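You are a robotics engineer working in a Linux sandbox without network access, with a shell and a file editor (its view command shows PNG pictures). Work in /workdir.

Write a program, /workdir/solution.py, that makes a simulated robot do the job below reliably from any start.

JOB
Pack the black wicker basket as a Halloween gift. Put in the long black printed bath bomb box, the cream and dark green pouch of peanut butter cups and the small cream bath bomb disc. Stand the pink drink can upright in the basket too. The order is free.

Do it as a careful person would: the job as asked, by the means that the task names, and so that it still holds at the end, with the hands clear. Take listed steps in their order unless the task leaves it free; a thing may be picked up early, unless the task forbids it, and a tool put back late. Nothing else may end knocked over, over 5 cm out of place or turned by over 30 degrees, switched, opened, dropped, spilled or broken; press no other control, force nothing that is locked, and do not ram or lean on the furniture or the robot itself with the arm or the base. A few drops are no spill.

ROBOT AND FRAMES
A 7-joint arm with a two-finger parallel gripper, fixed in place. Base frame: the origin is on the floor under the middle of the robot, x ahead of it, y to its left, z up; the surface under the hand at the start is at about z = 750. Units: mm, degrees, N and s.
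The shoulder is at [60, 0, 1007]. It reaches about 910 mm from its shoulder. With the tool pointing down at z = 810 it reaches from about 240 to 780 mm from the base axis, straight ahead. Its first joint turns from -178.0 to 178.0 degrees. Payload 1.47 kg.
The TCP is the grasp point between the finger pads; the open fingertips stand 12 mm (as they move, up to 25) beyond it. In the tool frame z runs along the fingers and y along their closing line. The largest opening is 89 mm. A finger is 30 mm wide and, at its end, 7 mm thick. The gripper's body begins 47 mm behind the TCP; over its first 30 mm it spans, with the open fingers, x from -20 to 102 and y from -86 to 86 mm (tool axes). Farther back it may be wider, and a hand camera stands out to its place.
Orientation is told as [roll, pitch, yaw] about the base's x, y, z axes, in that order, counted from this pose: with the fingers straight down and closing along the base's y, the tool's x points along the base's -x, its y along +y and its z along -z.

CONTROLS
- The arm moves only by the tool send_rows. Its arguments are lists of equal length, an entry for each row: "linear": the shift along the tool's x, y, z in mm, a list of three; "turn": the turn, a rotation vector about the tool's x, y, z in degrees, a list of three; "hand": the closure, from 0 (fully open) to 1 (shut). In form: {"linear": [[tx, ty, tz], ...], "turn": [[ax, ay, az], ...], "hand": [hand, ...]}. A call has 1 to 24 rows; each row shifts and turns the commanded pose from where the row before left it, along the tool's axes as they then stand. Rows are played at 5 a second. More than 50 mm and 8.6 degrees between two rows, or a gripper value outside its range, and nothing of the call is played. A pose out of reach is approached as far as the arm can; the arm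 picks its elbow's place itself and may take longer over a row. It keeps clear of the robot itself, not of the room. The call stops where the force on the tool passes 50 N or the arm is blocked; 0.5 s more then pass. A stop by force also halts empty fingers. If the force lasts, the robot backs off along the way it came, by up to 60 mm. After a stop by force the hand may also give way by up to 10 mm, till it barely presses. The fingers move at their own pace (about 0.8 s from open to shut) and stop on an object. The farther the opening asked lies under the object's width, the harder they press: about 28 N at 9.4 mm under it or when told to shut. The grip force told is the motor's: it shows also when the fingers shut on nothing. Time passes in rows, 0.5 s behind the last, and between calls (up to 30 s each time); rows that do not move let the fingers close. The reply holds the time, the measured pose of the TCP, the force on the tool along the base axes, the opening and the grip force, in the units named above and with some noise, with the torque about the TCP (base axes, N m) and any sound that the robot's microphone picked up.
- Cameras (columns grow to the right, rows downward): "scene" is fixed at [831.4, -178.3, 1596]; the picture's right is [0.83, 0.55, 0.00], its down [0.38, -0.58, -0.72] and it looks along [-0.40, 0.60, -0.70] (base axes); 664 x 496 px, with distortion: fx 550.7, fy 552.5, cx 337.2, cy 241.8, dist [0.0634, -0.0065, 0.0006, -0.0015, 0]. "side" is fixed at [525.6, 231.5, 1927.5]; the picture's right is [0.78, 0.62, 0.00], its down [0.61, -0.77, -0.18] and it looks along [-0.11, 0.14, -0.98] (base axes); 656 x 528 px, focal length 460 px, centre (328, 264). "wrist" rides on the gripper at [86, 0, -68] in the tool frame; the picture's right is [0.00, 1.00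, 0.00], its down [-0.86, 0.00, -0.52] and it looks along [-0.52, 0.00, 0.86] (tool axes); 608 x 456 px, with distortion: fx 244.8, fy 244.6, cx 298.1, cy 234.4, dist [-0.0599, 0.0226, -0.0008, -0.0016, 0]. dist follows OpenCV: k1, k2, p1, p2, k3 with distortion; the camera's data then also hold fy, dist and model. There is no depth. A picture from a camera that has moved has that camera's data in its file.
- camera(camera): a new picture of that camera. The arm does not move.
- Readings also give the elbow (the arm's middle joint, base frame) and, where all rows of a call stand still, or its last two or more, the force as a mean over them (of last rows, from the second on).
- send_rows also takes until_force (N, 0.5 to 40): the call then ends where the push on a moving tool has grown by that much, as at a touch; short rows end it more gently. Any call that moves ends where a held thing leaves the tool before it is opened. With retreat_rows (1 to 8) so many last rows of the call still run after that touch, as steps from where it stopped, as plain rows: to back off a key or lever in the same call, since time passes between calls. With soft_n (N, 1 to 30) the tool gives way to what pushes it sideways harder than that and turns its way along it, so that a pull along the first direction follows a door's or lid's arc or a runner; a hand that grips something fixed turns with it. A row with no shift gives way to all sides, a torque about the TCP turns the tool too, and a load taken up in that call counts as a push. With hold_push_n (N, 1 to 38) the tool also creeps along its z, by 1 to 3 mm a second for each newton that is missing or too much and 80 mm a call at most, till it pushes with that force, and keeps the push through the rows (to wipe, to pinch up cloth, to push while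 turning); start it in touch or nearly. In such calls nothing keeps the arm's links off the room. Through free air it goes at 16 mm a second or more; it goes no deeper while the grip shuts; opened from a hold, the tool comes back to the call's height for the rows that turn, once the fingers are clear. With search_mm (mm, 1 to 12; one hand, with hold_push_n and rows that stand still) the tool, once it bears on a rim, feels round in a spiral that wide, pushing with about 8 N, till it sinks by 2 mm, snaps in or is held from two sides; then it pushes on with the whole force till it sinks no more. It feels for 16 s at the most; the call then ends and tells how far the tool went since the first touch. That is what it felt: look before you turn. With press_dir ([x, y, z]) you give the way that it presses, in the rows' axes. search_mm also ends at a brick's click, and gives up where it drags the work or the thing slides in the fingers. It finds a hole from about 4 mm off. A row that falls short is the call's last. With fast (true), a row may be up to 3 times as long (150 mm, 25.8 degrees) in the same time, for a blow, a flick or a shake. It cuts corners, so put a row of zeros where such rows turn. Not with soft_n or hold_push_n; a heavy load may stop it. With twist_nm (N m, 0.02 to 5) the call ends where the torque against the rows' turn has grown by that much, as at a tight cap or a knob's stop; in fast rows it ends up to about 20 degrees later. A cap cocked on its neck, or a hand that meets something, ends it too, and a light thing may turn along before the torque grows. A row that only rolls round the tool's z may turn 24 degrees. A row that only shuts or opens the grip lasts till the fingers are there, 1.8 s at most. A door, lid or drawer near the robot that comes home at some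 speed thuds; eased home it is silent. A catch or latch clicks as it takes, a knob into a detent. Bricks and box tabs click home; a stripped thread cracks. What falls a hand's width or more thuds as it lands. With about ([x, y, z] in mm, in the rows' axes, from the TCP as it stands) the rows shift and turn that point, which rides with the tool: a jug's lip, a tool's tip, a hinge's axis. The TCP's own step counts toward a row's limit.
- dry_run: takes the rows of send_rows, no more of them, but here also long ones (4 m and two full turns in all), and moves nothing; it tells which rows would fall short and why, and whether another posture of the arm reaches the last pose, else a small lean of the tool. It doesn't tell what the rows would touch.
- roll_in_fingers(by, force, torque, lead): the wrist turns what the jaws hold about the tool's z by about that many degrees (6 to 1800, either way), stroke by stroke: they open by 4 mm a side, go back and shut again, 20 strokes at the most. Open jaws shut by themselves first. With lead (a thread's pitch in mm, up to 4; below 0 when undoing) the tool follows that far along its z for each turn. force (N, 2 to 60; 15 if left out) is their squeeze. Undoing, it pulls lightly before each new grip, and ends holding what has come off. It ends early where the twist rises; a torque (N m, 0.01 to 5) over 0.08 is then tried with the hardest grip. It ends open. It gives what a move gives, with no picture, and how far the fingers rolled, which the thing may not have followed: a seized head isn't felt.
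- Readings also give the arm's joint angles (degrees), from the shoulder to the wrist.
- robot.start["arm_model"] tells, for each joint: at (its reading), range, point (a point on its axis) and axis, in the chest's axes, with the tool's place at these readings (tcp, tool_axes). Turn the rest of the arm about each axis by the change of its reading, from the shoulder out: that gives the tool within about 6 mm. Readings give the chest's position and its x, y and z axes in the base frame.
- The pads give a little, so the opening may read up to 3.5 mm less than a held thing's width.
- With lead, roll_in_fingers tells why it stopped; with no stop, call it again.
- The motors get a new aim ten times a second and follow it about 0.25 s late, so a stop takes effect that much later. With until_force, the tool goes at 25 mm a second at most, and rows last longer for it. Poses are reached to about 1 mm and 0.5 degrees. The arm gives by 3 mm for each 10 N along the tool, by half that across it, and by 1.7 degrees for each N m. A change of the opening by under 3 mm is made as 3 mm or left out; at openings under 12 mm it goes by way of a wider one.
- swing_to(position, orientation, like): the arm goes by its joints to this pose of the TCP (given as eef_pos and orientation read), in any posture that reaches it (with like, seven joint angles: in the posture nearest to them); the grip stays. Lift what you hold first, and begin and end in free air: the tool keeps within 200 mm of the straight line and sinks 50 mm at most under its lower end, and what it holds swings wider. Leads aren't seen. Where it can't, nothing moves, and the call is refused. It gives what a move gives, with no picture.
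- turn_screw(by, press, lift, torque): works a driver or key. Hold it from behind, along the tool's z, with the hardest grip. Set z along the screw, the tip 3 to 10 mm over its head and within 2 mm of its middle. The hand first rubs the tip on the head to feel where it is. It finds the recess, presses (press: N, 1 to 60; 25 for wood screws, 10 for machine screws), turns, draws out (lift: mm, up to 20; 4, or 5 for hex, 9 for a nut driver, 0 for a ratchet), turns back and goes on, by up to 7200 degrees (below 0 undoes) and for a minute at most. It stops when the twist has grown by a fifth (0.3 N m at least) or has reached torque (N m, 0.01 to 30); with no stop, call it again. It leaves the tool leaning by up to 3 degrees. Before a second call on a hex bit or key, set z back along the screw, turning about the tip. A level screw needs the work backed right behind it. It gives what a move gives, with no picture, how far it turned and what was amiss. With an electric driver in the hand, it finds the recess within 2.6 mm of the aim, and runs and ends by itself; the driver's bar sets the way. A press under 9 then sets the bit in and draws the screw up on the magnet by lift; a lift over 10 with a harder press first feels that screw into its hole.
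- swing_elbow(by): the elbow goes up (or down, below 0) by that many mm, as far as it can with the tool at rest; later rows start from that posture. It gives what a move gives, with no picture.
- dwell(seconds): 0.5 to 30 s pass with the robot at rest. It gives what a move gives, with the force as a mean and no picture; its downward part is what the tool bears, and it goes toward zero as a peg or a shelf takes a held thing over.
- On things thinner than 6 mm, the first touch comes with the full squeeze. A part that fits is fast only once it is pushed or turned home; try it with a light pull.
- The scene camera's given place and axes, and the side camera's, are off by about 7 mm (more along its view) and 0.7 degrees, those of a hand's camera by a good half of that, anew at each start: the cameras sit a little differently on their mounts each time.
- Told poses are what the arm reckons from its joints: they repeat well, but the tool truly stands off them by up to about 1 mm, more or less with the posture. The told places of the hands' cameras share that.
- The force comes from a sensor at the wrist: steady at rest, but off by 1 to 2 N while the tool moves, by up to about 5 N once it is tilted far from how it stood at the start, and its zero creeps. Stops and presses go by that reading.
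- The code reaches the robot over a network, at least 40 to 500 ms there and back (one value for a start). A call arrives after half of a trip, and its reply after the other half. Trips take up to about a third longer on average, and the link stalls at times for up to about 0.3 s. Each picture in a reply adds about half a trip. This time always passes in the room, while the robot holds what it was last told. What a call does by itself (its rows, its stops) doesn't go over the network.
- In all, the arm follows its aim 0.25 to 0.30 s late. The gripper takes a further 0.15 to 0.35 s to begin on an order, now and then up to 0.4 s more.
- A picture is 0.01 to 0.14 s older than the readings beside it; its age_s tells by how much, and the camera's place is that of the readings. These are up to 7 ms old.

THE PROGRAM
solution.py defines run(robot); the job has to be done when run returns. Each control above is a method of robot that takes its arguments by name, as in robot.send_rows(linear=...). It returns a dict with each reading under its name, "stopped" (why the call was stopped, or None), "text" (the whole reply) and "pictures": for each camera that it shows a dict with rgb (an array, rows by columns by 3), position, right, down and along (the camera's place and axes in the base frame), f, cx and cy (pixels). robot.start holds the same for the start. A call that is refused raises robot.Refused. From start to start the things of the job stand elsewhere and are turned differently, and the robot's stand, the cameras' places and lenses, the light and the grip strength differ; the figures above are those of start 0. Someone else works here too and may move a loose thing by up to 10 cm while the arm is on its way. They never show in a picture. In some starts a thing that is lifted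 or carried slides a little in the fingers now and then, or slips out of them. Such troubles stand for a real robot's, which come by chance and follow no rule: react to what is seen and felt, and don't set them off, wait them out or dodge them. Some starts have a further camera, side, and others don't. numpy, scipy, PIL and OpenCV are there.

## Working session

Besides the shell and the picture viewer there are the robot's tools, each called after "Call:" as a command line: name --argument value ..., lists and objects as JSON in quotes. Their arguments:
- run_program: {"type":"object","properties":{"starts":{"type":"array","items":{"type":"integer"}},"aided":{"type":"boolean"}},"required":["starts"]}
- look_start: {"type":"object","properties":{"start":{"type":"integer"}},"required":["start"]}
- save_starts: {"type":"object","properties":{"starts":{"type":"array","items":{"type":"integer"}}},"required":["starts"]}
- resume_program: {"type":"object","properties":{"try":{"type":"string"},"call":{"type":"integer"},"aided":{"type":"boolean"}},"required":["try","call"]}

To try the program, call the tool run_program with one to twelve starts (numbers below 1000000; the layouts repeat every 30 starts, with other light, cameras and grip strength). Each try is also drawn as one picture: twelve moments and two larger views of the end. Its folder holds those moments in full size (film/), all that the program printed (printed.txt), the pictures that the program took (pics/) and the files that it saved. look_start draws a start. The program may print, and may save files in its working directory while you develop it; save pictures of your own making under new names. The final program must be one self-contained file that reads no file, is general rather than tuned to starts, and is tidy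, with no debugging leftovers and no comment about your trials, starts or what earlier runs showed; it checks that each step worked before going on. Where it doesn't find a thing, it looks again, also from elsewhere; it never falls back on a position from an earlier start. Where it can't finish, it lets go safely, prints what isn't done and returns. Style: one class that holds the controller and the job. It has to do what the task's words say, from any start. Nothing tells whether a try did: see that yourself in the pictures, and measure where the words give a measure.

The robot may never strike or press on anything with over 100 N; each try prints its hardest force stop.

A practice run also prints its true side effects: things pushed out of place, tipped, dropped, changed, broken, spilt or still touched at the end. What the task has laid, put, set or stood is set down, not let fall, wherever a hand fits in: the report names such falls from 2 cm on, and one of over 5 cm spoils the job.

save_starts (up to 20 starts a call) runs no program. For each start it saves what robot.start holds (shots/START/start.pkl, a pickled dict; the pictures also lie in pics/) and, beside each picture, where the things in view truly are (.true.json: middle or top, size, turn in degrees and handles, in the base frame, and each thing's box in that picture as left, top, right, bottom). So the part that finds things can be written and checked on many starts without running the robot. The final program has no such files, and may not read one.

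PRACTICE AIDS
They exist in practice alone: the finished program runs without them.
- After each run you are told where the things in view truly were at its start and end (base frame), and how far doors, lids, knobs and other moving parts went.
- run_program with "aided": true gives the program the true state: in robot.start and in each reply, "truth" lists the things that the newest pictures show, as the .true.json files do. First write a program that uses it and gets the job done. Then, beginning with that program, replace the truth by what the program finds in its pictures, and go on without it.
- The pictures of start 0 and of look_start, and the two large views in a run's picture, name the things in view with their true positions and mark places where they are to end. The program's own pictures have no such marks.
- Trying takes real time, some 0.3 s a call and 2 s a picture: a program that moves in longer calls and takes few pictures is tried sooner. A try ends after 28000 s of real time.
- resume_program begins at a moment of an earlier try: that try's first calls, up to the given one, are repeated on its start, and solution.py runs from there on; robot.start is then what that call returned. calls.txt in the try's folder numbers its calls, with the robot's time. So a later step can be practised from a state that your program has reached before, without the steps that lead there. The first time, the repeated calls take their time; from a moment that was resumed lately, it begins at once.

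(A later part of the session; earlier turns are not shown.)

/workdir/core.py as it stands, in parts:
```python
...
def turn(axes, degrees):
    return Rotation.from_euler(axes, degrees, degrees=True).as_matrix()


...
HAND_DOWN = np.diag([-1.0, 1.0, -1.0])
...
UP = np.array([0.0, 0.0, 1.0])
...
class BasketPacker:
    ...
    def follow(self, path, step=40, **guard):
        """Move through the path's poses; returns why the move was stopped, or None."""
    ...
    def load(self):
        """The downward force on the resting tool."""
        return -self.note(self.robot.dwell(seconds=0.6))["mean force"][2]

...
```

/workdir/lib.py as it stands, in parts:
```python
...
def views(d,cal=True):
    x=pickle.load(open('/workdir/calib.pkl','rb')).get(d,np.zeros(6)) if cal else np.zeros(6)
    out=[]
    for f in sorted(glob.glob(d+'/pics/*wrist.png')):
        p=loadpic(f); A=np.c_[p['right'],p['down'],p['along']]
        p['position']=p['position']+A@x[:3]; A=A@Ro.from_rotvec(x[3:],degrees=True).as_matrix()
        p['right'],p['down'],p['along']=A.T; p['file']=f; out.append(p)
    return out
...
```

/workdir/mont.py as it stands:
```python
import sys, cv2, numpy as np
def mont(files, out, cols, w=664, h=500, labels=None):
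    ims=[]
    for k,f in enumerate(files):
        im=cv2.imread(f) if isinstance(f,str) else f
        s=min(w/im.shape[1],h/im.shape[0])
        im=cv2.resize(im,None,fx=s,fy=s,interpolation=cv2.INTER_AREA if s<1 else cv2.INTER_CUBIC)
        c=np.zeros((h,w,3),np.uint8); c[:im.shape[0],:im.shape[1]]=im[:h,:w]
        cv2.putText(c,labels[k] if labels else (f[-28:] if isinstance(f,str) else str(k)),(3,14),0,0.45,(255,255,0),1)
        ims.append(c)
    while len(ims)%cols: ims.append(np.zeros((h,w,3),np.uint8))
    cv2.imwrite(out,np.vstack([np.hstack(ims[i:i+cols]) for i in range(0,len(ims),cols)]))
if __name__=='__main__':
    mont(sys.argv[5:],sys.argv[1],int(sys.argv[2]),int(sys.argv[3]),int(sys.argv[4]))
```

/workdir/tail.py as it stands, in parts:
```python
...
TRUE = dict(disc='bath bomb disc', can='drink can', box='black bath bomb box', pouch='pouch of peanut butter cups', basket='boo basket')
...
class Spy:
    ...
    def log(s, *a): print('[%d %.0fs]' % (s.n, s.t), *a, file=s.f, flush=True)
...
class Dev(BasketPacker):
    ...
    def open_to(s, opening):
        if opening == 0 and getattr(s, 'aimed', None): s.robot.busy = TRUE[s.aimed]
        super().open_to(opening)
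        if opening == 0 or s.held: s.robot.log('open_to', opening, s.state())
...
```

Call:
run_program --starts '[4,9,10,11,12,14,20,6]' --aided true

```text
start 4: the program ran to its end; ended at 279 s after 143 calls; force stops 0; side effects: none; picture: runs/033_start4/film.png
truly, at the start (base frame, mm): black bath bomb box middle [678.0, 507.0, 804.0], turned 47.0 degrees; boo basket middle [414.0, 244.0, 846.0], turned 135.0 degrees; pouch of peanut butter cups middle [818.0, 149.0, 847.0], turned 75.0 degrees; drink can middle [349.0, 580.0, 807.0], turned -73.0 degrees; basket top [414.0, 244.0, 756.0], turned 135.0 degrees; bath bomb disc middle [174.0, 468.0, 773.0], turned -77.0 degrees
truly, at the end (base frame, mm): black bath bomb box middle [678.0, 507.0, 804.0], turned 47.0 degrees; boo basket middle [414.0, 244.0, 846.0], turned 135.0 degrees; pouch of peanut butter cups middle [818.0, 149.0, 847.0], turned 75.0 degrees; drink can middle [349.0, 580.0, 807.0], turned -73.0 degrees; basket top [414.0, 244.0, 756.0], turned 135.0 degrees; bath bomb disc middle [195.0, 451.0, 773.0], turned -101.0 degrees; pouch of crispy chocolates middle [166.0, 682.0, 845.0], turned 123.0 degrees
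truly, parts that move: ink pad lid turns from 0 (shut) to 180 (open) degrees: 180 at the start, 180 to 180 on the way, 180 at the end
Setback: stopped in row 8: the held thing left the tool; the commanded pose is now the mea
Setback: the bath bomb disc is not where it was.
Setback: the bath bomb disc is not where it was.
Setback: the bath bomb disc is not where it was.
Not packed: bath bomb disc, bath bomb box, drink can, pouch of peanut butter cups

start 9: the program ran to its end; ended at 385 s after 157 calls; force stops 0; side effects: none; picture: runs/033_start9/film.png
truly, at the start (base frame, mm): black bath bomb box middle [657.0, -483.0, 804.0], turned 49.0 degrees; boo basket middle [350.0, -237.0, 846.0], turned 45.0 degrees; pouch of peanut butter cups middle [184.0, -627.0, 847.0], turned 175.0 degrees; drink can middle [711.0, -135.0, 807.0], turned 10.0 degrees; basket top [350.0, -237.0, 756.0], turned 45.0 degrees; bath bomb disc middle [466.0, 22.0, 773.0], turned 152.0 degrees
truly, at the end (base frame, mm): black bath bomb box middle [338.0, -221.0, 810.0], turned 36.0 degrees; boo basket middle [350.0, -237.0, 846.0], turned 45.0 degrees; pouch of peanut butter cups middle [341.0, -308.0, 851.0]; drink can middle [443.0, -225.0, 813.0], turned 146.0 degrees; basket top [350.0, -237.0, 756.0], turned 45.0 degrees; bath bomb disc middle [363.0, -145.0, 779.0], turned 41.0 degrees; bath bomb box flap middle [440.0, -147.0, 809.0], turned to 0.0 degrees (shut 0.0, open 150.0)
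truly, parts that move: bath bomb box flap turns from 0 (shut) to 150 (open) degrees: 0 at the start, 0 to 0 on the way, 0 at the end; pumpkin lamp button slides from 0 (shut) to 2 (open) mm: -0 at the start, -0 to -0 on the way, -0 at the end; ink pad lid turns from 0 (shut) to 180 (open) degrees: 180 at the start, 180 to 180 on the way, 180 at the end
Setback: the drink can is not where it was.
The basket is packed.

start 10: the program ran to its end; ended at 335 s after 168 calls; force stops 0; side effects: none; picture: runs/033_start10/film.png
truly, at the start (base frame, mm): black bath bomb box middle [648.0, 70.0, 804.0], turned -114.0 degrees; boo basket middle [415.0, -120.0, 846.0], turned 90.0 degrees; pouch of peanut butter cups middle [620.0, -568.0, 847.0], turned 77.0 degrees; drink can middle [679.0, 326.0, 807.0], turned 122.0 degrees; basket top [415.0, -120.0, 756.0], turned 90.0 degrees; bath bomb disc middle [340.0, 401.0, 773.0], turned -111.0 degrees
truly, at the end (base frame, mm): black bath bomb box middle [398.0, -104.0, 810.0], turned -99.0 degrees; boo basket middle [415.0, -120.0, 846.0], turned 90.0 degrees; pouch of peanut butter cups middle [490.0, -214.0, 843.0]; drink can middle [470.0, -61.0, 813.0], turned 77.0 degrees; basket top [415.0, -120.0, 756.0], turned 90.0 degrees; bath bomb disc middle [366.0, -45.0, 779.0], turned 89.0 degrees; bath bomb box flap middle [378.0, -229.0, 809.0], turned to 0.0 degrees (shut 0.0, open 150.0)
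truly, parts that move: bath bomb box flap turns from 0 (shut) to 150 (open) degrees: 0 at the start, 0 to 0 on the way, 0 at the end; kitchen scale tare button slides from 0 (shut) to 2 (open) mm: -0 at the start, -0 to -0 on the way, -0 at the end; ink pad lid turns from 0 (shut) to 180 (open) degrees: 180 at the start, 180 to 180 on the way, 180 at the end; pumpkin lamp button slides from 0 (shut) to 2 (open) mm: -0 at the start, -0 to -0 on the way, -0 at the end
Setback: there is no way to set the bath bomb disc down.
The basket is packed.

start 11: the program ran to its end; ended at 275 s after 122 calls; force stops 0; side effects: none; picture: runs/033_start11/film.png
truly, at the start (base frame, mm): black bath bomb box middle [637.0, -456.0, 804.0], turned 132.0 degrees; boo basket middle [279.0, -308.0, 846.0], turned 45.0 degrees; pouch of peanut butter cups middle [99.0, -744.0, 847.0], turned 135.0 degrees; drink can middle [551.0, -214.0, 807.0], turned -14.0 degrees; basket top [279.0, -308.0, 756.0], turned 45.0 degrees; bath bomb disc middle [523.0, 51.0, 773.0], turned 76.0 degrees
truly, at the end (base frame, mm): black bath bomb box middle [274.0, -292.0, 810.0], turned -143.0 degrees; boo basket middle [279.0, -308.0, 846.0], turned 45.0 degrees; pouch of peanut butter cups middle [267.0, -390.0, 843.0]; drink can middle [369.0, -298.0, 813.0], turned 110.0 degrees; basket top [279.0, -308.0, 756.0], turned 45.0 degrees; bath bomb disc middle [293.0, -217.0, 779.0], turned 45.0 degrees; bath bomb box flap middle [172.0, -367.0, 809.0], turned to -0.0 degrees (shut 0.0, open 150.0)
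truly, parts that move: bath bomb box flap turns from 0 (shut) to 150 (open) degrees: 0 at the start, 0 to 0 on the way, -0 at the end; ink pad lid turns from 0 (shut) to 180 (open) degrees: 180 at the start, 180 to 180 on the way, 180 at the end; pumpkin lamp button slides from 0 (shut) to 2 (open) mm: -0 at the start, -0 to -0 on the way, -0 at the end
The basket is packed.

start 12: the program ran to its end; ended at 265 s after 120 calls; force stops 0; side effects: none; picture: runs/033_start12/film.png
truly, at the start (base frame, mm): black bath bomb box middle [547.0, 596.0, 804.0], turned -164.0 degrees; boo basket middle [484.0, 244.0, 846.0], turned 135.0 degrees; pouch of peanut butter cups middle [793.0, 127.0, 847.0], turned 171.0 degrees; drink can middle [300.0, 505.0, 807.0], turned 69.0 degrees; basket top [484.0, 244.0, 756.0], turned 135.0 degrees; bath bomb disc middle [269.0, 378.0, 773.0], turned 136.0 degrees
truly, at the end (base frame, mm): black bath bomb box middle [461.0, 228.0, 810.0], turned -63.0 degrees; boo basket middle [484.0, 244.0, 846.0], turned 135.0 degrees; pouch of peanut butter cups middle [564.0, 221.0, 851.0]; drink can middle [483.0, 327.0, 813.0], turned 39.0 degrees; basket top [484.0, 244.0, 756.0], turned 135.0 degrees; bath bomb disc middle [375.0, 271.0, 779.0], turned 15.0 degrees
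truly, parts that move: bath bomb box flap turns from 0 (shut) to 150 (open) degrees: 0 at the start, 0 to 0 on the way, 0 at the end; ink pad lid turns from 0 (shut) to 180 (open) degrees: 180 at the start, 180 to 180 on the way, 180 at the end
The basket is packed.

start 14: the program ran to its end; ended at 267 s after 122 calls; force stops 0; side effects: none; picture: runs/033_start14/film.png
truly, at the start (base frame, mm): black bath bomb box middle [566.0, 593.0, 804.0], turned -43.0 degrees; boo basket middle [414.0, 244.0, 846.0], turned 135.0 degrees; pouch of peanut butter cups middle [786.0, 84.0, 847.0], turned -139.0 degrees; drink can middle [322.0, 602.0, 807.0], turned 68.0 degrees; basket top [414.0, 244.0, 756.0], turned 135.0 degrees; bath bomb disc middle [139.0, 397.0, 773.0], turned -144.0 degrees
truly, at the end (base frame, mm): black bath bomb box middle [404.0, 241.0, 810.0], turned 127.0 degrees; boo basket middle [414.0, 244.0, 846.0], turned 135.0 degrees; pouch of peanut butter cups middle [500.0, 227.0, 851.0]; drink can middle [401.0, 338.0, 813.0], turned 54.0 degrees; basket top [414.0, 244.0, 756.0], turned 135.0 degrees; bath bomb disc middle [325.0, 257.0, 779.0], turned 136.0 degrees; bath bomb box flap middle [329.0, 343.0, 809.0], turned to 0.0 degrees (shut 0.0, open 150.0)
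truly, parts that move: bath bomb box flap turns from 0 (shut) to 150 (open) degrees: 0 at the start, 0 to 0 on the way, 0 at the end; ink pad lid turns from 0 (shut) to 180 (open) degrees: 180 at the start, 180 to 180 on the way, 180 at the end; pumpkin lamp button slides from 0 (shut) to 2 (open) mm: -0 at the start, -0 to -0 on the way, -0 at the end
The basket is packed.

start 20: the program ran to its end; ended at 872 s after 426 calls; force stops 0; side effects: soda tipped; picture: runs/033_start20/film.png
truly, at the start (base frame, mm): black bath bomb box middle [730.0, 435.0, 804.0], turned 107.0 degrees; boo basket middle [484.0, 244.0, 846.0], turned 135.0 degrees; pouch of peanut butter cups middle [845.0, 55.0, 847.0], turned -56.0 degrees; drink can middle [316.0, 480.0, 807.0], turned -24.0 degrees; basket top [484.0, 244.0, 756.0], turned 135.0 degrees; bath bomb disc middle [210.0, 575.0, 773.0], turned 126.0 degrees
truly, at the end (base frame, mm): black bath bomb box middle [471.0, 227.0, 810.0], turned -53.0 degrees; boo basket middle [484.0, 244.0, 846.0], turned 135.0 degrees; pouch of peanut butter cups middle [574.0, 241.0, 847.0]; drink can middle [236.0, 438.0, 783.0], turned 90.0 degrees; basket top [484.0, 244.0, 756.0], turned 135.0 degrees; bath bomb disc middle [475.0, 353.0, 764.0], turned 130.0 degrees; bath bomb box flap middle [547.0, 126.0, 809.0], turned to 0.0 degrees (shut 0.0, open 150.0)
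truly, parts that move: ink pad lid turns from 0 (shut) to 180 (open) degrees: 180 at the start, 180 to 180 on the way, 180 at the end; bath bomb box flap turns from 0 (shut) to 150 (open) degrees: 0 at the start, 0 to 0 on the way, 0 at the end; pumpkin lamp button slides from 0 (shut) to 2 (open) mm: -0 at the start, -0 to -0 on the way, -0 at the end; kitchen scale tare button slides from 0 (shut) to 2 (open) mm: -0 at the start, -0 to -0 on the way, -0 at the end
Setback: stopped in row 13: the held thing left the tool; the commanded pose is now the me
Setback: the drink can had to be set down for another grip.
Setback: there is no way to grip and carry the bath bomb disc.
Setback: the bath bomb disc had to be set down for another grip.
Setback: the bath bomb disc had to be set down for another grip.
Setback: stopped in row 10: the held thing left the tool; the commanded pose is now the me
Setback: not found: drink can.
Setback: not found: drink can.
Setback: not found: drink can.
Setback: not found: drink can.
Not packed: drink can

start 6: the program ran to its end; ended at 284 s after 133 calls; force stops 0; side effects: peanut pouch is still touched; picture: runs/033_start6/film.png
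truly, at the start (base frame, mm): black bath bomb box middle [617.0, 472.0, 804.0], turned -102.0 degrees; boo basket middle [414.0, 244.0, 846.0], turned 135.0 degrees; pouch of peanut butter cups middle [838.0, 41.0, 847.0], turned -78.0 degrees; drink can middle [395.0, 635.0, 807.0], turned -143.0 degrees; basket top [414.0, 244.0, 756.0], turned 135.0 degrees; bath bomb disc middle [146.0, 426.0, 773.0], turned -178.0 degrees
truly, at the end (base frame, mm): black bath bomb box middle [399.0, 236.0, 810.0], turned -54.0 degrees; boo basket middle [414.0, 244.0, 846.0], turned 135.0 degrees; pouch of peanut butter cups middle [372.0, 254.0, 1083.0]; drink can middle [401.0, 337.0, 813.0], turned -158.0 degrees; basket top [414.0, 244.0, 756.0], turned 135.0 degrees; bath bomb disc middle [324.0, 258.0, 779.0], turned 137.0 degrees; bath bomb box flap middle [474.0, 134.0, 809.0], turned to 0.0 degrees (shut 0.0, open 150.0)
truly, parts that move: bath bomb box flap turns from 0 (shut) to 150 (open) degrees: 0 at the start, 0 to 0 on the way, 0 at the end; ink pad lid turns from 0 (shut) to 180 (open) degrees: 180 at the start, 180 to 180 on the way, 180 at the end
The basket is packed.
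```

```bash
cd /workdir; grep -vE "unmoved|find (basket|box|can|pouch)" runs/033_start4/log.txt | cut -c1-210 | head -40; echo ======; tail -22 runs/033_start6/log.txt | grep -v unmoved | cut -c1-250
```

```text
[22 29s] find disc s [173. 467.] y101 q0.80-0.04 bare0.06 px1728 ERR [-0.7  0.9] yaw -2 tilt 0 z 773.0 belief 0.76 next 0.01 standing [-213.   771.2]
[22 29s] PLAN uv [-73.7 -53.7] disc standing in s tilt -5 lean 0 w 50 room 53.0 cost 8 19 j [ 75.  20.   0. 124.   7.  38.  58.] 4s
[26 49s] refit 1 disc s [173. 467.] y99 q0.86-0.10 bare0.04 px2865 ERR [-0.8  0.9] yaw -4 tilt 0 z 773.0 shift 0 turn -2
[28 52s] refit 1 disc s [173. 467.] y104 q0.78-0.14 bare0.05 px5325 ERR [-0.7  0.9] yaw 1 tilt 0 z 773.0 shift 0 turn 5
[30 55s] last disc s [173. 467.] y99 q-0.28-0.29 bare0.34 px12276 ERR [-0.8  0.9] yaw -4 tilt 0 z 773.0
[32 58s] open_to 0 tcp [173.1 467.5 781.6] open 50.4 gf 24 j [ 75.  20.   0. 124.   7.  38.  60.] | at [174.0, 468.0, 773.0] tilt 0 slide [ 1.1 -0.4  1. ]
[32 58s] LOW 40:26 150:25 200:25 240:185
[34 62s] STOP send_rows  row 8: the held thing left the tool [213.4, 433.6, 954.7] [0.0, 0.0, 0.2] open 13.1
[34 62s] SOUND [0.0, 0.0001, 1.0]] heard: thud stopped in row 8: the held thing left the tool; 
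[34 62s] PRINT Setback: stopped in row 8: the held thing left the tool; the commanded pose is now the measured one.
[64 112s] refit 2 basket s [412. 242.] y315 q0.95-0.21 bare0.06 px97701 ERR [-0.1 -2.8] yaw 0 tilt 0 z 846.0 shift 0 turn 0
[64 112s] find disc s [194. 449.] y76 q0.74-0.05 bare0.08 px953 ERR [-1.8  0.6] yaw -3 tilt 0 z 773.0 belief 0.81 next 0.06 standing [-228.9  787.4]
[64 112s] PLAN uv [-82.2 -62.2] disc standing in s tilt -10 lean 0 w 16 room 34.0 cost 5 22 j [ 74.  23.   0. 118.  -1.  49.  -2.] 2s
[68 127s] refit 1 disc s [194. 446.] y83 q0.90-0.25 bare0.04 px1634 ERR [-4.7  0.1] yaw 4 tilt 0 z 773.0 shift 3 turn 7
[70 130s] refit 1 disc s [184. 446.] y10 q0.61-0.33 bare0.16 px5020 ERR [-11.8  -3.5] yaw -69 tilt 0 z 773.0 shift 10 turn -73
[71 132s] PRINT Setback: the bath bomb disc is not where it was.
[99 179s] refit 2 basket s [412. 242.] y315 q0.95-0.21 bare0.06 px97805 ERR [-0.  -3.4] yaw 0 tilt 0 z 846.0 shift 1 turn 1
[99 179s] find disc s [195. 449.] y79 q0.75-0.03 bare0.09 px1831 ERR [-1.8 -0.2] yaw 0 tilt 0 z 773.0 belief 0.84 next 0.02 standing [-172.4  721.6]
[99 179s] PLAN uv [-82.2 -62.2] disc standing in s tilt -10 lean 0 w 16 room 28.0 cost 5 22 j [ 74.  23.   0. 118.  -1.  49.  -4.] 5s
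[103 198s] refit 1 disc s [194. 446.] y83 q0.93-0.26 bare0.03 px1586 ERR [-4.8  0.1] yaw 4 tilt 0 z 773.0 shift 3 turn 5
[105 202s] refit 1 disc s [182. 445.] y7 q0.60-0.36 bare0.16 px4934 ERR [-13.3  -4. ] yaw -72 tilt 0 z 773.0 shift 12 turn -76
[106 203s] PRINT Setback: the bath bomb disc is not where it was.
[134 249s] refit 2 basket s [411. 242.] y315 q0.95-0.22 bare0.06 px97795 ERR [-0.4 -3.6] yaw 0 tilt 0 z 846.0 shift 0 turn 0
[134 249s] find disc s [195. 449.] y79 q0.68-0.02 bare0.11 px1369 ERR [-1.8 -0.3] yaw 0 tilt 0 z 773.0 belief 0.78 next -0.00 standing [-155.4  857.4]
[134 249s] PLAN uv [-82.2 -62.2] disc standing in s tilt -10 lean 0 w 16 room 38.0 cost 5 22 j [ 74.  23.   0. 118.  -1.  49.  -4.] 2s
[138 267s] refit 1 disc s [194. 446.] y83 q0.94-0.25 bare0.02 px1569 ERR [-4.8  0. ] yaw 4 tilt 0 z 773.0 shift 3 turn 5
[140 270s] refit 1 disc s [188. 446.] y42 q0.61-0.28 bare0.14 px4248 ERR [-8.6  0.7] yaw -37 tilt 0 z 773.0 shift 6 turn -41
[141 272s] PRINT Setback: the bath bomb disc is not where it was.
[143 278s] PRINT Not packed: bath bomb disc, bath bomb box, drink can, pouch of peanut butter cups
[143 278s] END real 530
======
[102 214s] last pouch s [840.  40.] y289 q0.77-0.26 bare0.08 px32537 green0.03 ERR [1.7 1.7] yaw 7 tilt 0 z 847.0
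[104 217s] open_to 0 tcp [840.9  40.2 926.8] open 4.1 gf 28 j [ 6. 57. -3. 44. -2. 59. 77.] | at [851.0, 49.0, 854.0] tilt None slide [-3.7 11.  -7.2]
[104 217s] LOW 43:186 193:25 203:25 213:25 253:164
[109 227s] load 2.3 1179.9
[109 227s] lower tcp [ 491.8  241.6 1179.9] open 2.0 gf 26 j [ 25.   6.  10.  76. -11.  97.  79.] | at [487.0, 244.0, 1107.0] tilt None slide [-4.1  1.7 -7.4]
[111 236s] STOP send_rows  row 1: FORCE [491.2, 240.5, 982.9] [1.6, -1.2, -1.3] open 2.9
[113 243s] open_to 89.0 tcp [492.  240.3 922.1] open 87.9 gf 0 j [ 23.   6.  10. 118. -13.  54.  85.] | at [499.0, 261.0, 885.0] tilt None slide [ -2.1 -19.7 -43.5]
[115 247s] load 2.2 976.2
[118 254s] load 2.1 972.1
[119 255s] STOP send_rows  row 3: FORCE [490.0, 240.0, 970.0] [-0.1, 0.1, -1.9] open 87.9
[121 257s] load 2.1 972.7
[122 259s] STOP send_rows  row 6: FORCE [491.6, 240.6, 952.8] [0.1, 2.2, -1.8] open 88.4
[124 262s] load 2.6 971.8
[127 270s] load 2.4 972.3
[128 275s] after tcp [492.7 240.4 877.6] open 88.7 gf 1 j [ 23.   9.  10. 122. -15.  47.  87.] | at [510.0, 250.0, 845.0] tilt None [0.6, 0.8, 1.1]
[133 284s] refit 2 basket s [413. 244.] y315 q0.32-0.20 bare0.02 px99190 ERR [-0.8 -1.2] yaw 0 tilt 0 z 846.0 shift 1 turn -1
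[133 284s] refit 2 can s in [401. 337.] y345 q0.67-0.36 bare0.01 px3273 pink0.10 ERR [-0.5  0.2] yaw -37 tilt 0 z 813.0 shift 2 turn 0
[133 284s] refit 2 pouch s in [503. 213.] y338 q0.70-0.72 bare0.02 px8806 green0.17 ERR [135.2   8.5] yaw None tilt None z 1075.0 shift 29 turn 24
[133 284s] PRINT The basket is packed.
[133 284s] END real 719
```

```bash
cd /workdir && grep -E "MOVED|PRINT|NOTFOUND|SOUND|left the|PLAN|find can|find disc|open_to" runs/033_start20/log.txt | cut -c1-215; echo =====; grep -E "PRINT|PLAN|open_to" runs/033_start10/log.txt | head -8 | cut -c1-215
```

```text
[22 29s] find can s [317. 478.] y0 q0.72-0.13 bare0.08 px8447 pink0.23 ERR [ 1. -2.] yaw 24 tilt 0 z 807.0 belief 0.60 next -0.19 standing [140. 964.]
[22 29s] find disc s [212. 575.] y122 q0.86-0.17 bare0.03 px2197 ERR [-1.2 -1.2] yaw -4 tilt 0 z 773.0 belief 0.69 next 0.06 standing [-155.7  783.8]
[22 29s] PLAN uv [-64.7  53.3] can standing in s tilt 15 lean 0 w 66 room 29.0 cost 16 37 j [ 66.  20.   0. 116. -21.  39.  81.] 11s
[32 63s] open_to 0 tcp [315.8 479.6 834.8] open 65.7 gf 28 j [ 68.  20.  -2. 116. -21.  39.  81.] | at [316.0, 480.0, 807.0] tilt 0 slide [ 0.2 -0.4  0.4]
[34 68s] STOP send_rows  row 13: the held thing left the tool [378.1, 431.8, 1075.1] [-0.4, 0.2, -0.1] open 8.7
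[34 68s] SOUND ], [0.0, 0.0, 1.0]] heard: thud stopped in row 13: the held thing left the tool;
[34 68s] PRINT Setback: stopped in row 13: the held thing left the tool; the commanded pose is now the measured one.
[64 112s] find can l [356. 569.] y79 q0.75-0.12 bare0.09 px16190 pink0.57 ERR [-1.9 -1.5] yaw 90 tilt 90 z 783.0 belief 0.27 next 0.08 standing [352. 572.]
[64 112s] find disc s [212. 575.] y120 q0.82-0.16 bare0.04 px2238 ERR [-1.1 -1.2] yaw -6 tilt 0 z 773.0 belief 0.78 next 0.16 standing [-53.6 893.2]
[64 112s] PLAN uv [-313.8  -28.6] can lying TABLE l tilt 5 lean 0 w 66 room 22.0 cost 204 298 j [ 62.  42.   0.  89.   2.  44. -18.] 15s
[74 150s] open_to 0 tcp [354.8 567.8 784.6] open 66.5 gf 28 j [ 61.  42.   1.  89.   1.  44. -16.] | at [355.0, 572.0, 783.0] tilt 90 slide [ 4.2 -0.7 -0. ]
[80 167s] open_to 80 tcp [239.3 440.7 787.6] open 79.4 gf 0 j [  49.   20.   18.  125.   -2.   38. -113.] | at [236.0, 438.0, 783.0] tilt 90 slide [ 3.  -2.7  2.9]
[81 168s] PRINT Setback: the drink can had to be set down for another grip.
[109 216s] NOTFOUND can l [235. 437.] y0 q0.80-0.04 bare0.07 px10681 pink0.61 ERR [-1. -1.] yaw -90 tilt 90 z 783.0 belief 0.19 next -0.07 standing [234. 440.]
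[109 216s] find disc s [212. 575.] y120 q0.87-0.22 bare0.02 px1552 ERR [-1.1 -1.2] yaw -6 tilt 0 z 773.0 belief 0.77 next 0.07 lying [215. 584.]
[109 216s] PLAN uv [  0. -19.] box standing in s tilt 5 lean 21 w 36 room 65.0 cost 67 78 j [ 33.  65.   0.  46.  -1.  47. -74.] 5s
[119 245s] open_to 0 tcp [727.  430.9 830.7] open 35.3 gf 28 j [ 32.  64.   3.  48.  -4.  46. -74.] | at [736.0, 437.0, 807.0] tilt 20 slide [2.9 1.3 0.1]
[128 270s] open_to 50 tcp [470.5 228.  843.1] open 50.5 gf 0 j [ 54.  11. -24. 128.  -1.  42.  85.] | at [471.0, 228.0, 810.0] tilt 0 slide [-0.3 -0.3  7.1]
[135 283s] PLAN uv [60.3 49. ] pouch standing in s tilt 40 lean -3 w 2 room 98.0 cost 51 70 j [ 12.  61.   0.  41. -40.  63.  80.] 5s
[145 304s] open_to 0 tcp [848.4  53.7 928.4] open 1.5 gf 25 j [ 13.  60.  -3.  43. -37.  60.  78.] | at [846.0, 54.0, 846.0] tilt None slide [-1.8  5.6 -0.4]
[152 328s] open_to 89.0 tcp [560.4 234.4 934.2] open 88.9 gf 0 j [ 34.  15.   6. 110. -50.  61. 112.] | at [572.0, 240.0, 851.0] tilt None slide [  1.6 -11.9   3.8]
[159 339s] PRINT Setback: there is no way to grip and carry the bath bomb disc.
[186 385s] NOTFOUND can l [234. 436.] y0 q0.77-0.06 bare0.08 px8379 pink0.61 ERR [-2. -2.] yaw -90 tilt 90 z 783.0 belief 0.15 next -0.14 standing [234. 440.]
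[186 385s] find disc s [212. 575.] y122 q0.84-0.17 bare0.04 px2039 ERR [-1.2 -2.1] yaw -4 tilt 0 z 773.0 belief 0.79 next 0.13 lying [216. 579.]
[186 385s] PLAN uv [-453.9  -29.2] disc standing TABLE s tilt -5 lean 0 w 50 room 3.0 cost 16 250 j [  76.   35.    0.  101.   -5.   40. -132.] 6s
[196 411s] open_to 0 tcp [211.4 573.8 780.8] open 49.8 gf 28 j [  73.   35.    4.  102.   -8.   40. -133.] | at [210.0, 574.0, 774.0] tilt 0 slide [ 1.   0.9 -0.8]
[203 430s] open_to 64 tcp [140.9 538.9 780.8] open 64.2 gf 0 j [ 94.  32. -13. 105.   8.  49. -14.] | at [139.0, 540.0, 773.0] tilt 0 slide [ 1.1 -1.9  0.2]
[204 432s] PRINT Setback: the bath bomb disc had to be set down for another grip.
[232 480s] find can l [233. 436.] y0 q0.77-0.08 bare0.08 px7687 pink0.59 ERR [-3. -2.] yaw -90 tilt 90 z 783.0 belief 0.26 next 0.09 standing [227. 440.]
[232 480s] find disc s [140. 538.] y2 q0.85-0.08 bare0.04 px1627 ERR [ 0.9 -2. ] yaw 1 tilt 0 z 773.0 belief 0.88 next 0.61 standing [596.  273.2]
[232 480s] PLAN uv [-453.4  -30.6] disc standing TABLE s tilt 0 lean 0 w 50 room 54.0 cost 1 15 j [ 82.  29.   0. 111.   0.  40. -11.] 10s
[242 510s] open_to 0 tcp [140.7 539.7 781.6] open 49.8 gf 28 j [ 79.  29.   3. 110.  -2.  41.  -7.] | at [140.0, 540.0, 774.0] tilt 1 slide [ 0.3 -0.7  0.1]
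[248 521s] open_to 64 tcp [140.1 537.7 781.5] open 64.2 gf 0 j [ 80.  29.   2. 111.  -1.  40.  -7.] | at [140.0, 538.0, 773.0] tilt 0 slide [ 0.3 -0.1  1. ]
[249 523s] PRINT Setback: the bath bomb disc had to be set down for another grip.
[277 570s] NOTFOUND can l [235. 436.] y0 q0.80-0.04 bare0.07 px10549 pink0.62 ERR [-1. -2.] yaw -90 tilt 90 z 783.0 belief 0.15 next -0.07 standing [228. 440.]
[277 570s] find disc s [141. 536.] y2 q0.83-0.09 bare0.04 px1982 ERR [ 0.9 -2. ] yaw 2 tilt 0 z 773.0 belief 0.87 next 0.59 standing [596.  273.2]
[277 570s] PLAN uv [-467.4  -13.2] disc standing TABLE s tilt 0 lean 0 w 50 room 40.0 cost 1 37 j [ 81.  28.   0. 111.   0.  40. -11.] 11s
[287 600s] open_to 0 tcp [141.2 536.8 781.6] open 49.8 gf 28 j [ 79.  28.   2. 111.  -2.  40.  -8.] | at [141.0, 538.0, 774.0] tilt 0 slide [ 1.2 -0.2  0.1]
[289 604s] STOP send_rows  row 10: the held thing left the tool [140.5, 546.4, 835.8] [-0.1, 0.3, -0.4] open 0.0
[289 604s] PRINT Setback: stopped in row 10: the held thing left the tool; the commanded pose is now the measured one.
[318 653s] NOTFOUND can l [234. 436.] y0 q0.76-0.06 bare0.08 px8219 pink0.61 ERR [-2. -2.] yaw -90 tilt 90 z 783.0 belief 0.17 next -0.09 standing [235. 440.]
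[318 653s] find disc l [121. 570.] y0 q0.93-0.13 bare0.03 px2825 ERR [ 2. -3.] yaw -26 tilt 90 z 758.0 belief 0.80 next 0.60 standing [122.6 567.8]
[318 653s] PLAN uv [-84.3  76.4] disc lying in l tilt 0 lean 0 w 50 room 26.0 cost 14 451 j [ 84.  34.   0. 103.   0.  43. 144.] 79s
[328 702s] open_to 0 tcp [122.3 570.8 776.4] open 49.8 gf 28 j [ 83.  34.   0. 103.  -1.  43. 144.] | at [120.0, 574.0, 758.0] tilt 90 slide [-4.   0.5  0.4]
[334 721s] MOVED pouch of peanut butter cups [572.0, 240.0, 851.0] None -> [574.0, 242.0, 846.0] None None tcp [477.1, 354.7, 828.1]
[337 727s] open_to 64 tcp [476.3 354.2 789.2] open 63.5 gf 0 j [ 40.  28.   0. 110.  -0.  42.  -5.] | at [475.0, 353.0, 764.0] tilt 90 slide [-1.7 -0.1  7.2]
[344 742s] PRINT Setback: not found: drink can.
[371 782s] NOTFOUND can l [233. 436.] y0 q0.77-0.08 bare0.08 px7624 pink0.59 ERR [-3. -2.] yaw -90 tilt 90 z 783.0 belief 0.23 next 0.07 standing [228. 440.]
[371 782s] PRINT Setback: not found: drink can.
[398 826s] NOTFOUND can l [235. 436.] y0 q0.79-0.05 bare0.08 px10717 pink0.62 ERR [-1. -2.] yaw -90 tilt 90 z 783.0 belief 0.17 next -0.08 standing [237. 439.]
[398 826s] PRINT Setback: not found: drink can.
[425 869s] NOTFOUND can l [234. 436.] y0 q0.78-0.06 bare0.08 px8434 pink0.61 ERR [-2. -2.] yaw -90 tilt 90 z 783.0 belief 0.15 next -0.09 standing [236. 440.]
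[425 869s] PRINT Setback: not found: drink can.
[426 872s] PRINT Not packed: drink can
=====
[22 25s] PLAN uv [-85.1 -60. ] disc standing in s tilt -10 lean 0 w 16 room 28.0 cost 21 32 j [ 55.  17.   0. 133.   6.  20. 160.] 3s
[32 54s] open_to 0 tcp [339.3 399.3 782.8] open 16.0 gf 29 j [ 52.  17.   2. 134.   3.  20. 165.] | at [340.0, 401.0, 774.0] tilt 0 slide [-1.9  0.1 -0.4]
[32 54s] PRINT Setback: there is no way to set the bath bomb disc down.
[40 74s] open_to 30 tcp [399.6 280.5 783. ] open 30.0 gf 0 j [ 24.  18.  19. 127. -17.  44. -25.] | at [399.0, 279.0, 773.0] tilt 0 slide [-1.5 -0.4  0.8]
[69 118s] PLAN uv [-77. -48.] disc standing in s tilt 0 lean 0 w 50 room 23.0 cost 5 23 j [ 39.  13.   0. 135.   0.  31.  48.] 1s
[79 139s] open_to 0 tcp [400.1 278.6 781.7] open 50.0 gf 28 j [ 35.  13.   4. 135.  -1.  32.  49.] | at [399.0, 279.0, 773.0] tilt 0 slide [-1.1 -0.2  1.2]
[86 161s] open_to 64 tcp [366.2 -45.2 787.6] open 64.4 gf 0 j [ 22. -10. -33. 161. -12.  27.   0.] | at [366.0, -45.0, 779.0] tilt 0 slide [-0.2 -0.2  1.1]
[93 175s] PLAN uv [-12.  -15.1] box standing in s tilt 0 lean 0 w 36 room 23.0 cost 6 42 j [  6.  31.   0.  98.  -0.  51. -59.] 4s
```

```bash
cd /workdir && ls runs/033_start6/pics | tail -22 | grep png | tr '\n' ' '; ls runs/033_start6/film; python3 mont.py v/a.png 3 608 456 runs/033_start4/pics/068_wrist.png runs/033_start4/pics/070_wrist.png runs/033_start4/pics/030_wrist.png runs/033_start6/pics/103_scene.png runs/033_start6/pics/130_wrist.png runs/033_start6/film/09*.png; ls runs/033_start4/pics | grep -E "^0(3|6|7)" | grep png | tr '\n' ' '
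```

```text
098_scene.png 103_scene.png 114_wrist.png 116_wrist.png 121_wrist.png 123_wrist.png 125_wrist.png 126_scene.png 131_scene.png 157_wrist.png 160_wrist.png 00_0s.png
01_11s.png
02_43s.png
03_62s.png
04_85s.png
05_105s.png
06_121s.png
07_152s.png
08_171s.png
09_205s.png
10_255s.png
11_284s.png
031_wrist.png 034_wrist.png 036_wrist.png 037_scene.png 061_wrist.png 064_wrist.png 066_wrist.png 068_wrist.png 071_wrist.png 074_wrist.png 077_wrist.png 079_wrist.png [ WARN:0@0.034] global loadsave.cpp:275 findDecoder imread_('runs/033_start4/pics/070_wrist.png'): can't open/read file: check file path/integrity
Traceback (most recent call last):
  File "/workdir/mont.py", line 14, in <module>
    mont(sys.argv[5:],sys.argv[1],int(sys.argv[2]),int(sys.argv[3]),int(sys.argv[4]))
    ~~~~^^^^^^^^^^^^^^^^^^^^^^^^^^^^^^^^^^^^^^^^^^^^^^^^^^^^^^^^^^^^^^^^^^^^^^^^^^^^^
  File "/workdir/mont.py", line 6, in mont
    s=min(w/im.shape[1],h/im.shape[0])
            ^^^^^^^^
AttributeError: 'NoneType' object has no attribute 'shape'
```

```bash
cd /workdir && cat > pic.py <<'E'
import sys,glob,pickle
from mont import mont
import core
out=[]
for a in sys.argv[1:]:
    if ':' in a:
        d,ns=a.split(':'); d='runs/'+d
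        M=pickle.load(open(d+'/views.pkl','rb')); F=sorted(glob.glob(d+'/pics/*wrist.png'))[-len(M):]
        for n in ns.split(','):
            if n[0]=='f': out+=glob.glob(d+'/film/%02d_*'%int(n[1:]))
            else: out.append(F[min(range(len(M)),key=lambda k:abs(M[k]['n']-int(n)))])
    else: out.append(a)
mont(out,'v/a.png',min(len(out),3),520,390)
E
python3 pic.py 033_start4:68,70,30 033_start6:102,f10,130
```

```text
(no output)
```

View /workdir/v/a.png

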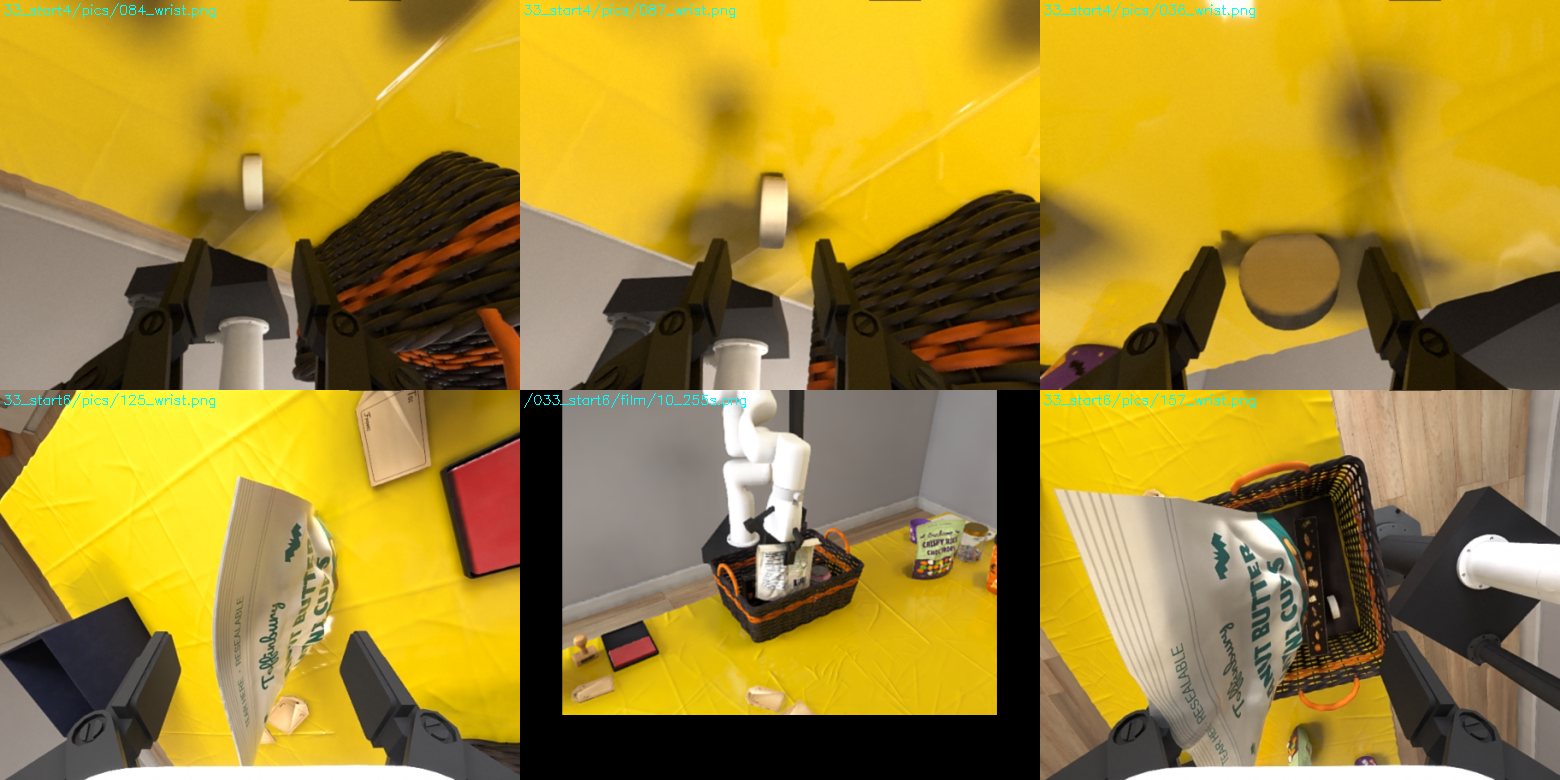

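```bash
cd /workdir && for d in runs/033_*; do echo "== $d"; awk '/PLAN.*pouch/{p=1} p' $d/log.txt | grep -E "PLAN|open_to|lower|STOP|load|after" | head -9 | sed -E 's/ gf [0-9]+ j \[[^]]*\]//; s/tilt None//; s/send_rows//' | cut -c1-170; done
```

```text
== runs/033_start10
[142 281s] PLAN uv [66. 49.] pouch standing in s tilt 35 lean -6 w 2 room 98.0 cost 52 73 j [-39.  60.  -0.  42. -32.  59.  74.] 1s
[152 298s] open_to 0 tcp [ 614.7 -568.1  927.2] open 1.6 | at [620.0, -567.0, 845.0]  slide [-3.2  3.5  1.2]
[157 307s] load 2.5 1178.3
[157 307s] lower tcp [ 462.6 -186.  1178.3] open 1.6 | at [466.0, -183.0, 1069.0]  slide [-20.6  -1.5  21.9]
[159 319s] STOP   row 14: FORCE [462.6, -187.1, 949.3] [-0.5, -0.7, 0.7] open 1.2
[161 324s] open_to 89.0 tcp [ 462.5 -186.4  923. ] open 88.8 | at [486.0, -211.0, 845.0]  slide [ 14.3 -29.9   8.2]
[163 327s] load 0.4 972.8
[163 327s] after tcp [ 461.8 -186.5  972.8] open 88.8 | at [490.0, -214.0, 843.0]  [-0.5, 0.0, -0.4]
== runs/033_start11
[96 214s] PLAN uv [63.2 51.8] pouch standing in s tilt 20 lean 0 w 2 room 74.0 cost 16 35 j [-91.  52.  -0.  51.  17.  65. -55.] 1s
[106 232s] open_to 0 tcp [  96.3 -745.7  926.7] open 1.5 | at [98.0, -744.0, 846.0]  slide [-0.3 -2.8  1.2]
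[111 242s] load 2.0 1181.6
[111 242s] lower tcp [ 271.1 -387.2 1181.6] open 1.5 | at [278.0, -382.0, 1070.0]  slide [-3.  -0.7 33.1]
[113 254s] STOP   row 15: FORCE [271.2, -386.6, 949.9] [0.0, 0.1, 0.6] open 1.5
[115 259s] open_to 89.0 tcp [ 270.2 -385.8  921.6] open 88.8 | at [267.0, -388.0, 846.0]  slide [-2.2  0.1 -4.9]
[117 262s] load 0.0 972.0
[117 262s] after tcp [ 271.  -385.5  972. ] open 88.8 | at [267.0, -390.0, 843.0]  [-0.4, 0.2, 0.0]
== runs/033_start12
[96 213s] PLAN uv [66. 49.] pouch standing in s tilt 15 lean 0 w 2 room 98.0 cost 9 27 j [11. 49.  0. 56. -5. 61. 20.] 2s
[106 230s] open_to 0 tcp [790.4 126.2 927.8] open 1.6 | at [794.0, 128.0, 845.0]  slide [ 2.  -2.2  4. ]
[110 238s] load 2.0 1179.6
[110 238s] lower tcp [ 565.9  232.4 1179.6] open 1.6 | at [572.0, 223.0, 1083.0]  slide [ 6.2 -1.3 19.4]
[112 251s] STOP   row 21: FORCE [565.3, 233.4, 932.5] [-0.2, -0.5, 0.7] open 1.6
[113 253s] open_to 89.0 tcp [565.  233.5 931.3] open 88.8 | at [565.0, 221.0, 851.0]  slide [10.4  5.2  3.7]
[115 256s] load -0.3 982.1
[115 256s] after tcp [564.9 233.  982.1] open 88.8 | at [564.0, 221.0, 851.0]  [0.2, -0.5, 0.2]
== runs/033_start14
[96 211s] PLAN uv [60.4 54.7] pouch standing in s tilt 15 lean 0 w 2 room 98.0 cost 12 30 j [  4.  48.   0.  56.  11.  64. -44.] 1s
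[106 227s] open_to 0 tcp [786.3  82.3 926.7] open 1.5 | at [785.0, 85.0, 846.0]  slide [ 0.8 -2.3  1.5]
[111 238s] load 2.3 1178.7
[111 238s] lower tcp [ 493.7  240.  1178.7] open 1.5 | at [503.0, 233.0, 1090.0]  slide [ 8.1 -1.2 11.8]
[113 250s] STOP   row 16: FORCE [494.0, 241.5, 945.8] [0.0, 0.3, -0.4] open 1.5
[114 253s] STOP   row 9: FORCE [493.2, 241.0, 927.4] [-0.3, 0.3, 1.6] open 1.5
[115 255s] open_to 89.0 tcp [493.9 240.4 926.2] open 88.8 | at [500.0, 227.0, 851.0]  slide [14.5  5.3 -0.6]
[117 258s] load 0.3 977.2
[117 258s] after tcp [493.3 240.2 977.2] open 88.8 | at [500.0, 227.0, 851.0]  [0.3, 0.1, -0.3]
== runs/033_start20
[135 283s] PLAN uv [60.3 49. ] pouch standing in s tilt 40 lean -3 w 2 room 98.0 cost 51 70 j [ 12.  61.   0.  41. -40.  63.  80.] 5s
[145 304s] open_to 0 tcp [848.4  53.7 928.4] open 1.5 | at [846.0, 54.0, 846.0]  slide [-1.8  5.6 -0.4]
[149 312s] load 1.6 1181.4
[149 312s] lower tcp [ 561.1  233.8 1181.4] open 1.5 | at [560.0, 232.0, 1085.0]  slide [-9.   2.4 12.1]
[151 326s] STOP   row 21: FORCE [560.5, 234.5, 934.9] [-1.8, -0.1, 1.1] open 1.5
[152 328s] open_to 89.0 tcp [560.4 234.4 934.2] open 88.9 | at [572.0, 240.0, 851.0]  slide [  1.6 -11.9   3.8]
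[154 331s] load -0.2 985.1
[154 331s] after tcp [560.3 234.  985.1] open 88.9 | at [572.0, 240.0, 851.0]  [-1.6, -0.1, 0.3]
[182 374s] after tcp [ 242.   486.6 1149.7] open 88.9 [0.3, 0.0, -0.1]
== runs/033_start4
== runs/033_start6
[94 199s] PLAN uv [57.5 51.9] pouch standing in s tilt 10 lean -18 w 2 room 98.0 cost 64 82 j [ 5. 59.  0. 41. -7. 61. 81.] 1s
[104 217s] open_to 0 tcp [840.9  40.2 926.8] open 4.1 | at [851.0, 49.0, 854.0]  slide [-3.7 11.  -7.2]
[109 227s] load 2.3 1179.9
[109 227s] lower tcp [ 491.8  241.6 1179.9] open 2.0 | at [487.0, 244.0, 1107.0]  slide [-4.1  1.7 -7.4]
[111 236s] STOP   row 1: FORCE [491.2, 240.5, 982.9] [1.6, -1.2, -1.3] open 2.9
[113 243s] open_to 89.0 tcp [492.  240.3 922.1] open 87.9 | at [499.0, 261.0, 885.0]  slide [ -2.1 -19.7 -43.5]
[115 247s] load 2.2 976.2
[118 254s] load 2.1 972.1
[119 255s] STOP   row 3: FORCE [490.0, 240.0, 970.0] [-0.1, 0.1, -1.9] open 87.9
== runs/033_start9
[131 317s] PLAN uv [60.3 54.7] pouch standing in s tilt 0 lean 0 w 2 room 98.0 cost 8 25 j [-79.  36.  -0.  73.  -0.  71. -80.] 1s
[141 339s] open_to 0 tcp [ 183.1 -627.3  926.9] open 1.8 | at [184.0, -625.0, 846.0]  slide [ 0.8 -2.2  1.4]
[146 352s] load 2.6 1179.1
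[146 352s] lower tcp [ 344.7 -315.6 1179.1] open 1.0 | at [345.0, -318.0, 1083.0]  slide [ 1.1 -1.2 16.6]
[148 366s] STOP   row 19: FORCE [344.3, -315.8, 938.0] [-1.0, 0.3, -0.2] open 1.8
[150 370s] open_to 89.0 tcp [ 344.9 -315.7  922.1] open 88.9 | at [342.0, -309.0, 851.0]  slide [-2.6  6.3 -8.3]
[152 374s] load 0.3 972.6
[152 374s] after tcp [ 344.4 -316.2  972.6] open 88.9 | at [341.0, -308.0, 851.0]  [-0.6, -0.1, -0.3]
```

```bash
cd /workdir && sed -n 102,114p runs/033_start6/calls.txt | tr '\n' ';'; cat > e1.py <<'E'

def run(robot):
    spy = Spy(robot); d = Dev(spy); T = spy.th; N = spy.busy = TRUE['pouch']; opn = lambda o: BasketPacker.open_to(d, o)
    def go(pos, rot, **k): return d.follow(([pos], [rot]), **k)
    def st(*a):
        r = spy.camera(camera='wrist'); spy.log('RES', *a, d.pos, 'open', d.opening, T[N]['centre'], T[N].get('size'), T[N].get('foot_top_z'), 'inhand', d.rot.T @ (T[N]['centre'] - d.pos))
    try:
        st('start')
        opn(0); st('closed')
        go(d.pos + 40 * UP, d.rot, step=13); st('up')
        r = turn('z', 6) @ HAND_DOWN; r = min([turn('z', a) @ HAND_DOWN for a in range(0, 360, 2)], key=lambda r: np.abs(r - d.rot).sum())
        go(d.pos + [-80, 0, 30], r, step=20); st('straight'); spy.camera(camera='scene')
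        go(d.pos - 70 * UP, r, step=5, until_force=3); st('down')
        opn(30); st('30'); opn(89); st('89')
    except Exception: spy.log(traceback.format_exc())
E
cat core.py tail.py e1.py > solution.py
```

```text
102 214.2 s camera;103 214.6 s camera;104 216.8 s send_rows;105 218.3 s send_rows;106 223.8 s send_rows;107 225.1 s send_rows;108 225.3 s camera;109 226.7 s dwell;110 235.5 s send_rows;111 236.3 s send_rows;112 241.4 s send_rows;113 243.4 s send_rows;114 245.5 s send_rows;
```

Call:
resume_program --try "033_start6" --call 103 --aided true

```text
start 6: the program ran to its end; ended at 221 s after 6 calls; force stops 0; side effects: peanut pouch is still touched; picture: runs/034_start6/film.png
truly, at the start (base frame, mm): black bath bomb box middle [617.0, 472.0, 804.0], turned -102.0 degrees; boo basket middle [414.0, 244.0, 846.0], turned 135.0 degrees; pouch of peanut butter cups middle [838.0, 41.0, 847.0], turned -78.0 degrees; drink can middle [395.0, 635.0, 807.0], turned -143.0 degrees; basket top [414.0, 244.0, 756.0], turned 135.0 degrees; bath bomb disc middle [146.0, 426.0, 773.0], turned -178.0 degrees
truly, at the end (base frame, mm): black bath bomb box middle [399.0, 236.0, 810.0], turned -54.0 degrees; boo basket middle [414.0, 244.0, 846.0], turned 135.0 degrees; pouch of peanut butter cups middle [828.0, 45.0, 890.0]; drink can middle [401.0, 337.0, 813.0], turned -158.0 degrees; basket top [414.0, 244.0, 756.0], turned 135.0 degrees; bath bomb disc middle [324.0, 258.0, 779.0], turned 137.0 degrees; wooden gift tag middle [820.0, -120.0, 752.0], turned 129.0 degrees; ink pad middle [703.0, -89.0, 757.0], turned 135.0 degrees; boo stamp middle [739.0, -194.0, 786.0], turned 145.0 degrees; wooden gift tag middle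 [764.0, 269.0, 752.0], turned 85.0 degrees; ink pad lid middle [652.0, -140.0, 753.0], turned to 180.0 degrees (shut 0.0, open 180.0); pumpkin lamp middle [866.0, -265.0, 824.0], turned 135.0 degrees; wooden gift tag middle [803.0, 343.0, 752.0], turned 143.0 degrees; bath bomb box flap middle [474.0, 134.0, 809.0], turned to 0.0 degrees (shut 0.0, open 150.0); jar candle middle [1103.0, 269.0, 799.0], turned 143.0 degrees; navy gift box middle [1096.0, 318.0, 816.0], turned 135.0 degrees
truly, parts that move: bath bomb box flap turns from 0 (shut) to 150 (open) degrees: 0 at the start, 0 to 0 on the way, 0 at the end; ink pad lid turns from 0 (shut) to 180 (open) degrees: 180 at the start, 180 to 180 on the way, 180 at the end
```

```bash
cd /workdir && cut -c1-250 runs/034_start6/log.txt | tail -8; ls runs/034_start6/pics | grep png; python3 pic.py runs/034_start6/pics/*wrist.png runs/034_start6/film/11*
```

```text
    ~~^^^^^^^^^^^^^^^^^^^^^^^^^^^^^^^^^^
  File "solution.py", line 1304, in go
    def go(pos, rot, **k): return d.follow(([pos], [rot]), **k)
                                  ~~~~~~~~^^^^^^^^^^^^^^^^^^^^^
  File "solution.py", line 1005, in follow
    raise Setback("the arm fell short of a pose")
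<run_path>.Setback: the arm fell short of a pose

129_scene.png
130_wrist.png
132_wrist.png
134_wrist.png
```

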